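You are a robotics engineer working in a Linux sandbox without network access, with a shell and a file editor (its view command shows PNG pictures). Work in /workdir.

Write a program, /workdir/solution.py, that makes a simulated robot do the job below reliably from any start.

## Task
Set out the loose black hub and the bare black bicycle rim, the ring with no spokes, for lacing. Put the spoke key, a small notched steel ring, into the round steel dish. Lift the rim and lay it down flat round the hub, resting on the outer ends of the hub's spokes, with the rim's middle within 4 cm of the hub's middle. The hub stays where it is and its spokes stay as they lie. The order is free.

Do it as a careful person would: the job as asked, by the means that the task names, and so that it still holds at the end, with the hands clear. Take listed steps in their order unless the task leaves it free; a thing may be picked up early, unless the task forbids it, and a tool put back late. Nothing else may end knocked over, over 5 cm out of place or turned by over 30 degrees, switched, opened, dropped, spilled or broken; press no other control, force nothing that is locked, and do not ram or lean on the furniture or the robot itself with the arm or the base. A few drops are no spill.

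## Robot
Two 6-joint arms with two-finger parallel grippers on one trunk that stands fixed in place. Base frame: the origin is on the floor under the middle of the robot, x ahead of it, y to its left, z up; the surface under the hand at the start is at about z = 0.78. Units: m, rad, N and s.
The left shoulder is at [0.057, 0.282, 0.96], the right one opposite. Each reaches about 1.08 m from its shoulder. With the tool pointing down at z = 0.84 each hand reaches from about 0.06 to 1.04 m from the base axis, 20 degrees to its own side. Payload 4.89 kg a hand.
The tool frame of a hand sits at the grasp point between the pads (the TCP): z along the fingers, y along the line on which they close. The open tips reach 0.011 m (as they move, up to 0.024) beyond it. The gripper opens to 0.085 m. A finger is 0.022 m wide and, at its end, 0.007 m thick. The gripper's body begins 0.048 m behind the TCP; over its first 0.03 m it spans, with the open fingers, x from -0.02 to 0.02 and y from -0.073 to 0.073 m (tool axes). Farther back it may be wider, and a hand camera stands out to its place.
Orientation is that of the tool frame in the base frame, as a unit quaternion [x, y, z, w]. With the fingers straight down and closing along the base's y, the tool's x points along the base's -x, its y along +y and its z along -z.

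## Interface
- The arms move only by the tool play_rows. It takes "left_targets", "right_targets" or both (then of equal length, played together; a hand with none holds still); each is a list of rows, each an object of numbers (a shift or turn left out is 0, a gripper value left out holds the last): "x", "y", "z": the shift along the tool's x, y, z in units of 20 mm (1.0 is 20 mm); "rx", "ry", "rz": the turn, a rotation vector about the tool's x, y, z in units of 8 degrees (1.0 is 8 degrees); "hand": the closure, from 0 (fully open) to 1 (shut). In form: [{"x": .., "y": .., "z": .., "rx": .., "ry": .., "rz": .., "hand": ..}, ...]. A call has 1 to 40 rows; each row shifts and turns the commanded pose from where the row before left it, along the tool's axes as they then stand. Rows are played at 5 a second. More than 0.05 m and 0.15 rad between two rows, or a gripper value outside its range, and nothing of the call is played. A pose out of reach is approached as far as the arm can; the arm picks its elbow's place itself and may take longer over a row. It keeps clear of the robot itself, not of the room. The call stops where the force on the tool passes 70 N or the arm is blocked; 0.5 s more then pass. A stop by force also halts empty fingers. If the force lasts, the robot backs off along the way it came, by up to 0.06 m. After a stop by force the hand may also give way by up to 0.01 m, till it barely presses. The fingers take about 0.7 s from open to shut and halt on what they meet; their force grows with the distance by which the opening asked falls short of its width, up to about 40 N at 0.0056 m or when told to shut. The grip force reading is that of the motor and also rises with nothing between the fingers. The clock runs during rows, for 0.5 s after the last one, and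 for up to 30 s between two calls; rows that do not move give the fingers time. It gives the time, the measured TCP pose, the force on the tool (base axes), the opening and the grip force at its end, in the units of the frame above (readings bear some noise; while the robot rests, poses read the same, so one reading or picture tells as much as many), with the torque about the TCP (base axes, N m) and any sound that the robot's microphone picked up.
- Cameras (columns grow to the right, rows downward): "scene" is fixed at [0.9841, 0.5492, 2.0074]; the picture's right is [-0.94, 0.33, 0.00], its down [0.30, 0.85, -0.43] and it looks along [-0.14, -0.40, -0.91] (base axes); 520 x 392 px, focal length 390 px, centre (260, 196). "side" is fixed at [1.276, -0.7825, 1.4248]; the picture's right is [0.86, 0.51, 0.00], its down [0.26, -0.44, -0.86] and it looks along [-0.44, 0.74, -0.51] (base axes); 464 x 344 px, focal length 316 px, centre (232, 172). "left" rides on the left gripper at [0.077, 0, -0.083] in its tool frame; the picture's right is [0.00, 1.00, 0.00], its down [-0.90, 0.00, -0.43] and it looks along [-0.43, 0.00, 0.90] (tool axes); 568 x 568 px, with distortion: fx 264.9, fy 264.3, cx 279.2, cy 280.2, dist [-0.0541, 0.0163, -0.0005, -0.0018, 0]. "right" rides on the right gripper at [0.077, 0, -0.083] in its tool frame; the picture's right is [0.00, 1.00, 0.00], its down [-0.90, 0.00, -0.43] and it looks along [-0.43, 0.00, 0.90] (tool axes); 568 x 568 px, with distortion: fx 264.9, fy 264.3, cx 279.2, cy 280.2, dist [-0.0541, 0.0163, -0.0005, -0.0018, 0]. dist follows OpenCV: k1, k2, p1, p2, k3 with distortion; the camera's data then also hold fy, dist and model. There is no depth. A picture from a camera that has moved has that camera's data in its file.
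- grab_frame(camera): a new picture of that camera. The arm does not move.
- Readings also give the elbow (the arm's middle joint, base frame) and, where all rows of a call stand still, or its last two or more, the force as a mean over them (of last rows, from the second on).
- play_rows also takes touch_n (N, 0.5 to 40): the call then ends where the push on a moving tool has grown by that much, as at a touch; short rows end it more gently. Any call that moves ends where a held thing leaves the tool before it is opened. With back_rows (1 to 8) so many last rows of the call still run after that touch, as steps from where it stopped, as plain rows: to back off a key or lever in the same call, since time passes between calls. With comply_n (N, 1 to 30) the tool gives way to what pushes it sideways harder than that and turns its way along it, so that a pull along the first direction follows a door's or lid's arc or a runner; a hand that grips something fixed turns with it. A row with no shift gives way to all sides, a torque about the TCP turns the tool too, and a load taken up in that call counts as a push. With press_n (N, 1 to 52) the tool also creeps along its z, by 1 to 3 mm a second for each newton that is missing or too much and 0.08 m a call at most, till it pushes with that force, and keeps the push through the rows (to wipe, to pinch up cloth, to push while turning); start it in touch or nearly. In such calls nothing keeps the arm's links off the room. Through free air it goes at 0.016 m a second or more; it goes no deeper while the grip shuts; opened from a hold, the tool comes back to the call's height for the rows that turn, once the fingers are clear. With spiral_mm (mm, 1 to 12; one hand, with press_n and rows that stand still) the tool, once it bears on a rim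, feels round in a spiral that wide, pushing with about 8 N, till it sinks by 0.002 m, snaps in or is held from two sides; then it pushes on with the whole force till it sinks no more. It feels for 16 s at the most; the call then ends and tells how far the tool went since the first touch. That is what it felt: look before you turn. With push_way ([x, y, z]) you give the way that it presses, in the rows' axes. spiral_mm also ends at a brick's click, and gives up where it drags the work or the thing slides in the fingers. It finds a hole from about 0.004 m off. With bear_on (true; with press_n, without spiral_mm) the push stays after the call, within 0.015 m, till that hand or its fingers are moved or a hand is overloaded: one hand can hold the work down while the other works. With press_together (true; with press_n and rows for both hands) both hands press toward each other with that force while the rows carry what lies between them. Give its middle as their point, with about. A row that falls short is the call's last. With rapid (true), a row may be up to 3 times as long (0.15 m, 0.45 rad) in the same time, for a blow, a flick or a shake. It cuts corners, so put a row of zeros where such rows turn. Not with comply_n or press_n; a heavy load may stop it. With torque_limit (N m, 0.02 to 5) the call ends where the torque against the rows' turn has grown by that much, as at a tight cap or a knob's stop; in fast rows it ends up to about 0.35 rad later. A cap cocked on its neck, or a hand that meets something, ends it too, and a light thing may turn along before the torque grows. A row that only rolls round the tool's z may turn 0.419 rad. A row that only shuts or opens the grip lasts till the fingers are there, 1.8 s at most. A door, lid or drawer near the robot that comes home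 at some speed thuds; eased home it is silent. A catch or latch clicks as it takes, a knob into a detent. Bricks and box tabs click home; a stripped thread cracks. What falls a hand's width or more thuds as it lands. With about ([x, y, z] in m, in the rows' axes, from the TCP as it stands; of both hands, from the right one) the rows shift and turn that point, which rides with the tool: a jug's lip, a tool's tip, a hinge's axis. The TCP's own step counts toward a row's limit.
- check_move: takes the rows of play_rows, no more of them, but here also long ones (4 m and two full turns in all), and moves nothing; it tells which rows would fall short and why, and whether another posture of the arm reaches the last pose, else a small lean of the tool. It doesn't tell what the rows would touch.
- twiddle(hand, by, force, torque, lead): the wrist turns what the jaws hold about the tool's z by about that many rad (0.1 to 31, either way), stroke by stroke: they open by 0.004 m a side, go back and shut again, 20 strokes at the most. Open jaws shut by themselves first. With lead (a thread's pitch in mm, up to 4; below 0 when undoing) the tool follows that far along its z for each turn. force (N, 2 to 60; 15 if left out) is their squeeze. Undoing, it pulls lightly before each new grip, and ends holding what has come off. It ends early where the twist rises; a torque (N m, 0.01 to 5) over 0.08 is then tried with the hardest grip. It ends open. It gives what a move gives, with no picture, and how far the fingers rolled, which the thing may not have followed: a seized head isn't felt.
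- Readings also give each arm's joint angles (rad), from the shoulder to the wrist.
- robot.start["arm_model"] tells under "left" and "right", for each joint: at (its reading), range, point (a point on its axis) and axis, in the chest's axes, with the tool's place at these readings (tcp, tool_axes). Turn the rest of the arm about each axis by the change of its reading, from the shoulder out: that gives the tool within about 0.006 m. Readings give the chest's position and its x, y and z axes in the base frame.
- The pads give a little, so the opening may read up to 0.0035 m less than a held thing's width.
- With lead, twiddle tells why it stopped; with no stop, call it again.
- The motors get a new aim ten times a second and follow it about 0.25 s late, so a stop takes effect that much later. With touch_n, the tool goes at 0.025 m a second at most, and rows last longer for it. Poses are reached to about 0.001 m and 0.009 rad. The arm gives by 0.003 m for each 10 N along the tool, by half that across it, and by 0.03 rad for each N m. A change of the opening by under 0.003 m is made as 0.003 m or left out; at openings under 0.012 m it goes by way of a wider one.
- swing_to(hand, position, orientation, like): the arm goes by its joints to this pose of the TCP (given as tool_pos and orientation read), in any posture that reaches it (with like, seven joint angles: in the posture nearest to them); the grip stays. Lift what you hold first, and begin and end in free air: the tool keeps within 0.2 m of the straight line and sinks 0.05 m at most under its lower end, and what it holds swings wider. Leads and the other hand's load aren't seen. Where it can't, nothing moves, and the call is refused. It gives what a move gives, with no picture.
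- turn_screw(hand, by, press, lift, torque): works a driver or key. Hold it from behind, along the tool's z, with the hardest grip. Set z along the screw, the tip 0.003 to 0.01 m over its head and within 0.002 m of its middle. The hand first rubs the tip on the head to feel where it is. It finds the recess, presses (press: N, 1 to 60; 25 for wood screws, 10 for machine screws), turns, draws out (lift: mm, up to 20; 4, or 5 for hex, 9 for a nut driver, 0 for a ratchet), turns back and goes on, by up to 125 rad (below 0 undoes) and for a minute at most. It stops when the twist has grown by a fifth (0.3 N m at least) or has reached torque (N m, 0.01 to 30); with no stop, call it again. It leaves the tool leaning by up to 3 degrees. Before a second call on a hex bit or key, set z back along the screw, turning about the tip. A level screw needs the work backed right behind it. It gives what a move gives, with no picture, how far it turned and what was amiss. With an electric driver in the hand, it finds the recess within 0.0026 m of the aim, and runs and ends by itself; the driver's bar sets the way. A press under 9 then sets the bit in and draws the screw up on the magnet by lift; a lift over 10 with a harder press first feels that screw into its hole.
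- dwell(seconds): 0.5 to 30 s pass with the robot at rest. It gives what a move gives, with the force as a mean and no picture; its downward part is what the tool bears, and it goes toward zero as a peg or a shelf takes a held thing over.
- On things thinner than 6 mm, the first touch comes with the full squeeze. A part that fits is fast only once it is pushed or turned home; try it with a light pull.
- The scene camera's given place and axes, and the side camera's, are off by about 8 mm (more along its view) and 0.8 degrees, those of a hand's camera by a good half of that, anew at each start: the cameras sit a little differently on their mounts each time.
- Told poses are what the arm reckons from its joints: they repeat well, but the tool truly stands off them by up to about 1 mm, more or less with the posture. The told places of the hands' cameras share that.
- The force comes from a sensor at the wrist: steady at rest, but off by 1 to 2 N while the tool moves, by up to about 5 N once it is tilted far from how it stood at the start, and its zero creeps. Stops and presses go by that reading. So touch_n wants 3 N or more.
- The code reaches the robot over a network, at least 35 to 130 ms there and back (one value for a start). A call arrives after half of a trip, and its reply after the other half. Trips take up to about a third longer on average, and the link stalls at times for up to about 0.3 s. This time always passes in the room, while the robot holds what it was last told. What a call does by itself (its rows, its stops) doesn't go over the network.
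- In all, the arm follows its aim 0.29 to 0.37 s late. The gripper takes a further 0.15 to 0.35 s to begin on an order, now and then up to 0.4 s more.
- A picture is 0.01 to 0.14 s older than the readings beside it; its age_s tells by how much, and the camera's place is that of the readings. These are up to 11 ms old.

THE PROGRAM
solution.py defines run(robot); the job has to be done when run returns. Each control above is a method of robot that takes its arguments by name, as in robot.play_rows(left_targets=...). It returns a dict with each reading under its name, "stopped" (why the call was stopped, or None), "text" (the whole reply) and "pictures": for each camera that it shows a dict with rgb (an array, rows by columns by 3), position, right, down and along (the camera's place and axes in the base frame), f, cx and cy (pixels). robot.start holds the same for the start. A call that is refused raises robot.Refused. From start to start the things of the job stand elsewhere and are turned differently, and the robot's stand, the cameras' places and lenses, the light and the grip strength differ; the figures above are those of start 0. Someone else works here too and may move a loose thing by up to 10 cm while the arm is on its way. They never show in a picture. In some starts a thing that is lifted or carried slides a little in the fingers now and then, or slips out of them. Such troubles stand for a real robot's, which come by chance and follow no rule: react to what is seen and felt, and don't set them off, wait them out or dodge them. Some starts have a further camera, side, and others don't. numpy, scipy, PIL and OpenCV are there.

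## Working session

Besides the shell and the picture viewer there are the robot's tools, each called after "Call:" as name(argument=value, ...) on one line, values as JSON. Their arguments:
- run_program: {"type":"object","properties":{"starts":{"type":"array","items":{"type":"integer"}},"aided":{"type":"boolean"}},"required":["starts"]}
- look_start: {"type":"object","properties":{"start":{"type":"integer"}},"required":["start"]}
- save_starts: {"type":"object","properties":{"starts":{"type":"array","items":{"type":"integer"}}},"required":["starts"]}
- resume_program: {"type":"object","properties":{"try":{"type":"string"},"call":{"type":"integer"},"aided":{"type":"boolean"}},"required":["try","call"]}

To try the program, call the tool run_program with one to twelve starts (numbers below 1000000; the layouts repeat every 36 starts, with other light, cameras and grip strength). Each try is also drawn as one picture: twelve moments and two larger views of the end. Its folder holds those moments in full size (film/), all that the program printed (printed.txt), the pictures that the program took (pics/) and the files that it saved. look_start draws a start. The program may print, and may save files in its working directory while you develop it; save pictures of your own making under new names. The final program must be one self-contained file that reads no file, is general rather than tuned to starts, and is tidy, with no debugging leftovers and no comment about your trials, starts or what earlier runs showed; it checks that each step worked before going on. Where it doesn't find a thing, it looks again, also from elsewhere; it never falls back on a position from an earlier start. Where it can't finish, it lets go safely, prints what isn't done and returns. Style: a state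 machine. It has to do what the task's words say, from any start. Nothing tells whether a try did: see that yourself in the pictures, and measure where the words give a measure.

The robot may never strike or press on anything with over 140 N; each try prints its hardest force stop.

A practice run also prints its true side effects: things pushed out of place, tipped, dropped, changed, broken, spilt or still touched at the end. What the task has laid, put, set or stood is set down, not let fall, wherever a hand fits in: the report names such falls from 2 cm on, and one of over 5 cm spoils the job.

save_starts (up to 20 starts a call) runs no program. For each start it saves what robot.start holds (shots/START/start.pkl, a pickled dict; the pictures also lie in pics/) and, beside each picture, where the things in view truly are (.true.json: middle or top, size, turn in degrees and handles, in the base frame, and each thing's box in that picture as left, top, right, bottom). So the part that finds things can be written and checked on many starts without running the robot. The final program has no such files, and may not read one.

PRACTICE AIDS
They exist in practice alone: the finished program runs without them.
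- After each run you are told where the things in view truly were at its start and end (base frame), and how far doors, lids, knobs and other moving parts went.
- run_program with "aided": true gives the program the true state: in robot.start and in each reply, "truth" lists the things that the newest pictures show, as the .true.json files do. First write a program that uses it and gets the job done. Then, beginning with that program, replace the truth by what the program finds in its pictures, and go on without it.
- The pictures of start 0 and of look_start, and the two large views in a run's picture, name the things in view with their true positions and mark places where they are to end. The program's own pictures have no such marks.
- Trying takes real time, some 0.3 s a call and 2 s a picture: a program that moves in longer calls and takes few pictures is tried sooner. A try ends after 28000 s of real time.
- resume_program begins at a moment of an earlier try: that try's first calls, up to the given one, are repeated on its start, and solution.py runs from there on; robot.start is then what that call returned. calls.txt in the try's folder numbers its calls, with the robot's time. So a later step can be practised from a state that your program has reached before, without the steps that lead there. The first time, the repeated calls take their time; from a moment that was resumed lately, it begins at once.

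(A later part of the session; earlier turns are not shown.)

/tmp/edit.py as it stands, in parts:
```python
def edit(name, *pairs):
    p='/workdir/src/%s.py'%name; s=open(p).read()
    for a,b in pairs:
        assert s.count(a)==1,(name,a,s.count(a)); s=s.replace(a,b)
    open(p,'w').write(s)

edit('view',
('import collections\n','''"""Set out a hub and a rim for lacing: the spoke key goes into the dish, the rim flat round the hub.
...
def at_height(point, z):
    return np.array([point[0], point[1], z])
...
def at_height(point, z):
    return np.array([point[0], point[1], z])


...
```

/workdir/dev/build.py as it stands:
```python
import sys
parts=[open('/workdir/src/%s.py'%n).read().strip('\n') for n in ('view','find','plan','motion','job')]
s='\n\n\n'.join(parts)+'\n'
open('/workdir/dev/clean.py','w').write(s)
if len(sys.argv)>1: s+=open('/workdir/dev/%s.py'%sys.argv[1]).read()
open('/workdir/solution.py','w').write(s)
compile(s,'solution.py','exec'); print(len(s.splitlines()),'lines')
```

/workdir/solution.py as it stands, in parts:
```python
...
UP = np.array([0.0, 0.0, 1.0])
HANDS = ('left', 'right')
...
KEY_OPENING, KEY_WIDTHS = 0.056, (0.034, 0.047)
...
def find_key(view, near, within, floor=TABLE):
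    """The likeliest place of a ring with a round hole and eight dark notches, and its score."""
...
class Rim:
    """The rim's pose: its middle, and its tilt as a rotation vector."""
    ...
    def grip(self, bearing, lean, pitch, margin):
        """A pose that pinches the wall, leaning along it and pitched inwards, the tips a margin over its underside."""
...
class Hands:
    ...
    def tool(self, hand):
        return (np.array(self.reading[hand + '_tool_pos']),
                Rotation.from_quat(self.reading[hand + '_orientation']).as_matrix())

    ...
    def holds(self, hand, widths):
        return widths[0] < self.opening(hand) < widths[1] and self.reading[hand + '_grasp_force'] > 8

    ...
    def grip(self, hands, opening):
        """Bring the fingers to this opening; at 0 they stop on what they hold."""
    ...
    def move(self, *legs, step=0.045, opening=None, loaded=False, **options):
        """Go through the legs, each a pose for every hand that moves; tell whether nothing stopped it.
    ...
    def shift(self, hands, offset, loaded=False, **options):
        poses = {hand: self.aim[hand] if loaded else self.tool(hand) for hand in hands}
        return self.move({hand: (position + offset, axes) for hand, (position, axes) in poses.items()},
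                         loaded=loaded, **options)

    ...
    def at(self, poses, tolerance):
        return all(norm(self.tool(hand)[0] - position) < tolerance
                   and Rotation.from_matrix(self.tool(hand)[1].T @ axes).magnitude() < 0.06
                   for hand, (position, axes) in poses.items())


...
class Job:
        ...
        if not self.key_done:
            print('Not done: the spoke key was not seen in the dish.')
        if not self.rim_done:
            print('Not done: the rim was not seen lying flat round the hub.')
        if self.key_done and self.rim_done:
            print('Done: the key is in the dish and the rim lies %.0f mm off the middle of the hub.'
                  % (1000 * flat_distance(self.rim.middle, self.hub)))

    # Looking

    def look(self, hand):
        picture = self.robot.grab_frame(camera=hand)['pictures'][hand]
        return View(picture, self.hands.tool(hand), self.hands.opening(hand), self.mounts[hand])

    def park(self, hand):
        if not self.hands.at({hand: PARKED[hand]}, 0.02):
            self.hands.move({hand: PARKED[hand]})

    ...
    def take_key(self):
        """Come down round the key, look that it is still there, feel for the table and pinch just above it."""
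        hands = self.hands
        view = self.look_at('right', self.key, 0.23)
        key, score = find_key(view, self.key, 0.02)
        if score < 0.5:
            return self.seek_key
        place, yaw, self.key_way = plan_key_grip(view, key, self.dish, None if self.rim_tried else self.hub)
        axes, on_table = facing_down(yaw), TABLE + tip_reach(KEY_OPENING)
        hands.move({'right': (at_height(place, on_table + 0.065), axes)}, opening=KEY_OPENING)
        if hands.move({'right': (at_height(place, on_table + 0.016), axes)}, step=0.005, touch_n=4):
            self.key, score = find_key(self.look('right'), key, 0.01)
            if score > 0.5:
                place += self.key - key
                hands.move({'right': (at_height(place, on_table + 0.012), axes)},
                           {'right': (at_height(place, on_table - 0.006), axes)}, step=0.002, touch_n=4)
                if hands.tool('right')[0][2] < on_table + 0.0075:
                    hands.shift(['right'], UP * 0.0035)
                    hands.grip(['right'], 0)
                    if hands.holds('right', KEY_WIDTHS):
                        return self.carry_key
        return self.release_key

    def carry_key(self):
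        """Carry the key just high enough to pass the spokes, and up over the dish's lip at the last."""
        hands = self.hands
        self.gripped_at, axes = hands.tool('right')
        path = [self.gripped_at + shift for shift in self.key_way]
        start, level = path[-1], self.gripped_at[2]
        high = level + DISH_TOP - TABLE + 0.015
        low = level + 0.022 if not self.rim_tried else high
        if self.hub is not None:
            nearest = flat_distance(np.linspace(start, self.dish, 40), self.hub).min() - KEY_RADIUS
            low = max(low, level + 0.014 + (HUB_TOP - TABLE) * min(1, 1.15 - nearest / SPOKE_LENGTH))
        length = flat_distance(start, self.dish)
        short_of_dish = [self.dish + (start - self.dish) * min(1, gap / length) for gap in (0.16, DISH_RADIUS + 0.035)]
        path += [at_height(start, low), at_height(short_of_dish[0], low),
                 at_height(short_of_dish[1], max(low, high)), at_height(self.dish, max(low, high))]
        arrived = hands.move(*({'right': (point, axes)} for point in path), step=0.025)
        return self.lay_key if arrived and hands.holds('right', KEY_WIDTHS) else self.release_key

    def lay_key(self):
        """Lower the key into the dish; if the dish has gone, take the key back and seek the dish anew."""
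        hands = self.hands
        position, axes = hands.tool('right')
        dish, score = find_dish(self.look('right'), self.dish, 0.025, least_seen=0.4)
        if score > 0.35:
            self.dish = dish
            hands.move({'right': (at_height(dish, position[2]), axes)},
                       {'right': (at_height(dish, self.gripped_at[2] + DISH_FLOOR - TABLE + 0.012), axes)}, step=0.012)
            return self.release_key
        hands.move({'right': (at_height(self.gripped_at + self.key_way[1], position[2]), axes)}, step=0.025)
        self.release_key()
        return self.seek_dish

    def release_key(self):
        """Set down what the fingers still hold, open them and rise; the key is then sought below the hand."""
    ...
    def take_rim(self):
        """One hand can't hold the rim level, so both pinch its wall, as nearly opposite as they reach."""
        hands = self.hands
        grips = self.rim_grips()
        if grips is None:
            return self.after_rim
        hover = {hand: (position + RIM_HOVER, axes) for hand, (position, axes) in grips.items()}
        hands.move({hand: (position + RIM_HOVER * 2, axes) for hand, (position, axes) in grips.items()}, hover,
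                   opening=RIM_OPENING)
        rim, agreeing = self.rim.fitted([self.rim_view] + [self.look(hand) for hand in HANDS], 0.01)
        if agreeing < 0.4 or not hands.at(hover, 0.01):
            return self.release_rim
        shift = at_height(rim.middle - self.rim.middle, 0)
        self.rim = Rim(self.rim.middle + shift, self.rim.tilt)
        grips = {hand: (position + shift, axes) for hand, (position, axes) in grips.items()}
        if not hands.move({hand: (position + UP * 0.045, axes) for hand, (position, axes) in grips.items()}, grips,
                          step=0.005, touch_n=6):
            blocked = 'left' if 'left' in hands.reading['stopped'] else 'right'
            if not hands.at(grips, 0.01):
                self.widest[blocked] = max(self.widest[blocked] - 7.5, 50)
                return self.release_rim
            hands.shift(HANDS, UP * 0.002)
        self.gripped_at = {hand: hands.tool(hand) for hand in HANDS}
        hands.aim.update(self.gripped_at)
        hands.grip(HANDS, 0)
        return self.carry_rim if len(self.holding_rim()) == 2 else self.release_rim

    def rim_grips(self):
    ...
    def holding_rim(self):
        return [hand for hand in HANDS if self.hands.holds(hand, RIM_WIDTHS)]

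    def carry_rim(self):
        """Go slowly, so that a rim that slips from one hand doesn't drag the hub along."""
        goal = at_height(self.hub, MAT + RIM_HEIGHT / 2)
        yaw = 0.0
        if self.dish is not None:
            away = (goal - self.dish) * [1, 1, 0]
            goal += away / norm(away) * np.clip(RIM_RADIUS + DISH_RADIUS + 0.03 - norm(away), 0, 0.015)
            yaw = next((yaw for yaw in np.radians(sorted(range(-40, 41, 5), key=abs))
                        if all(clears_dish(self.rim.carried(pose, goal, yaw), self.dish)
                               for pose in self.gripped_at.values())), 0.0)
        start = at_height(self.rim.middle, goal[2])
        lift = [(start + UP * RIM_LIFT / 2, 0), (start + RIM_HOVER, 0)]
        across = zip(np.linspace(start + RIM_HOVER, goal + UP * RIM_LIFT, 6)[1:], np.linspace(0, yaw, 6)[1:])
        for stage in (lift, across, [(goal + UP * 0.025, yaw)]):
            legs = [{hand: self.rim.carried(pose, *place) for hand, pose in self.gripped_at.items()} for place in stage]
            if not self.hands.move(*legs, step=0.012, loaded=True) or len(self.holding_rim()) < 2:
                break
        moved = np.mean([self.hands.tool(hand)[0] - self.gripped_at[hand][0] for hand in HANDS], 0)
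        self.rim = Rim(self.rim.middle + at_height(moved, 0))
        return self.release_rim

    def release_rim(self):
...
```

```bash
cd /workdir && cat > /tmp/edit2.py <<'E'
exec(open('/tmp/edit.py').read().split("edit('view'")[0])
edit('job',
('''    # Looking
''','''    def setback(self, what, state):
        """Say which check failed, and go on with the state that recovers from it."""
        print('At %.0f s: %s.' % (self.hands.reading['time_s'], what))
        return state

    # Looking
'''),
('''        if score < 0.5:
            return self.seek_key
        place, yaw''','''        if score < 0.5:
            return self.setback('the key is no longer where it was seen', self.seek_key)
        place, yaw'''),
('''        if hands.move({'right': (at_height(place, on_table + 0.016), axes)}, step=0.005, touch_n=4):
            self.key, score = find_key(self.look('right'), key, 0.01)
            if score > 0.5:
                place += self.key - key
                hands.move({'right': (at_height(place, on_table + 0.012), axes)},
                           {'right': (at_height(place, on_table - 0.006), axes)}, step=0.002, touch_n=4)
                if hands.tool('right')[0][2] < on_table + 0.0075:
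                    hands.shift(['right'], UP * 0.0035)
                    hands.grip(['right'], 0)
                    if hands.holds('right', KEY_WIDTHS):
                        return self.carry_key
        return self.release_key
''','''        if not hands.move({'right': (at_height(place, on_table + 0.016), axes)}, step=0.005, touch_n=4):
            return self.setback('the hand met something on its way down to the key', self.release_key)
        self.key, score = find_key(self.look('right'), key, 0.01)
        if score < 0.5:
            return self.setback('the key is no longer under the hand', self.release_key)
        place += self.key - key
        hands.move({'right': (at_height(place, on_table + 0.012), axes)},
                   {'right': (at_height(place, on_table - 0.006), axes)}, step=0.002, touch_n=4)
        if hands.tool('right')[0][2] > on_table + 0.0075:
            return self.setback('the fingers did not get down round the key', self.release_key)
        hands.shift(['right'], UP * 0.0035)
        hands.grip(['right'], 0)
        if not hands.holds('right', KEY_WIDTHS):
            return self.setback('the fingers did not get the key', self.release_key)
        return self.carry_key
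'''),
('''        return self.lay_key if arrived and hands.holds('right', KEY_WIDTHS) else self.release_key
''','''        if not hands.holds('right', KEY_WIDTHS):
            return self.setback('the key slipped out of the fingers', self.release_key)
        return self.lay_key if arrived else self.setback('the hand was stopped on its way to the dish', self.release_key)
'''),
('''        self.release_key()
        return self.seek_dish
''','''        self.release_key()
        return self.setback('the dish is no longer where it was seen', self.seek_dish)
'''),
('''        if grips is None:
            return self.after_rim
''','''        if grips is None:
            return self.setback('the rim is out of reach', self.after_rim)
'''),
('''        if agreeing < 0.4 or not hands.at(hover, 0.01):
            return self.release_rim
''','''        if agreeing < 0.4 or not hands.at(hover, 0.01):
            return self.setback('the hands are not over the rim', self.release_rim)
'''),
('''                self.widest[blocked] = max(self.widest[blocked] - 7.5, 50)
                return self.release_rim
''','''                self.widest[blocked] = max(self.widest[blocked] - 7.5, 50)
                return self.setback('the %s hand met something on its way down to the rim' % blocked, self.release_rim)
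'''),
('''        return self.carry_rim if len(self.holding_rim()) == 2 else self.release_rim
''','''        if len(self.holding_rim()) < 2:
            return self.setback('a hand did not get the rim', self.release_rim)
        return self.carry_rim
'''),
('''            if not self.hands.move(*legs, step=0.012, loaded=True) or len(self.holding_rim()) < 2:
                break
        moved = np.mean([self.hands.tool(hand)[0] - self.gripped_at[hand][0] for hand in HANDS], 0)
        self.rim = Rim(self.rim.middle + at_height(moved, 0))
        return self.release_rim
''','''            arrived = self.hands.move(*legs, step=0.012, loaded=True)
            if not arrived or len(self.holding_rim()) < 2:
                break
        moved = np.mean([self.hands.tool(hand)[0] - self.gripped_at[hand][0] for hand in HANDS], 0)
        self.rim = Rim(self.rim.middle + at_height(moved, 0))
        if len(self.holding_rim()) < 2:
            return self.setback('the rim slipped out of a hand', self.release_rim)
        return self.release_rim if arrived else self.setback('the hands were stopped on the way', self.release_rim)
'''))
E
python3 /tmp/edit2.py && python3 dev/build.py && awk 'length>120 {print FNR": "length}' solution.py
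```

```text
909 lines
750: 121
```

```bash
cd /workdir && cat > /tmp/edit3.py <<'E'
exec(open('/tmp/edit.py').read().split("edit('view'")[0])
edit('job',("'the hand was stopped on its way to the dish'","'the hand was stopped on the way'"))
E
python3 /tmp/edit3.py && python3 dev/build.py && awk 'length>120 {print FNR": "length}' solution.py; cp solution.py dev/clean_v3.py
```

```text
909 lines
```

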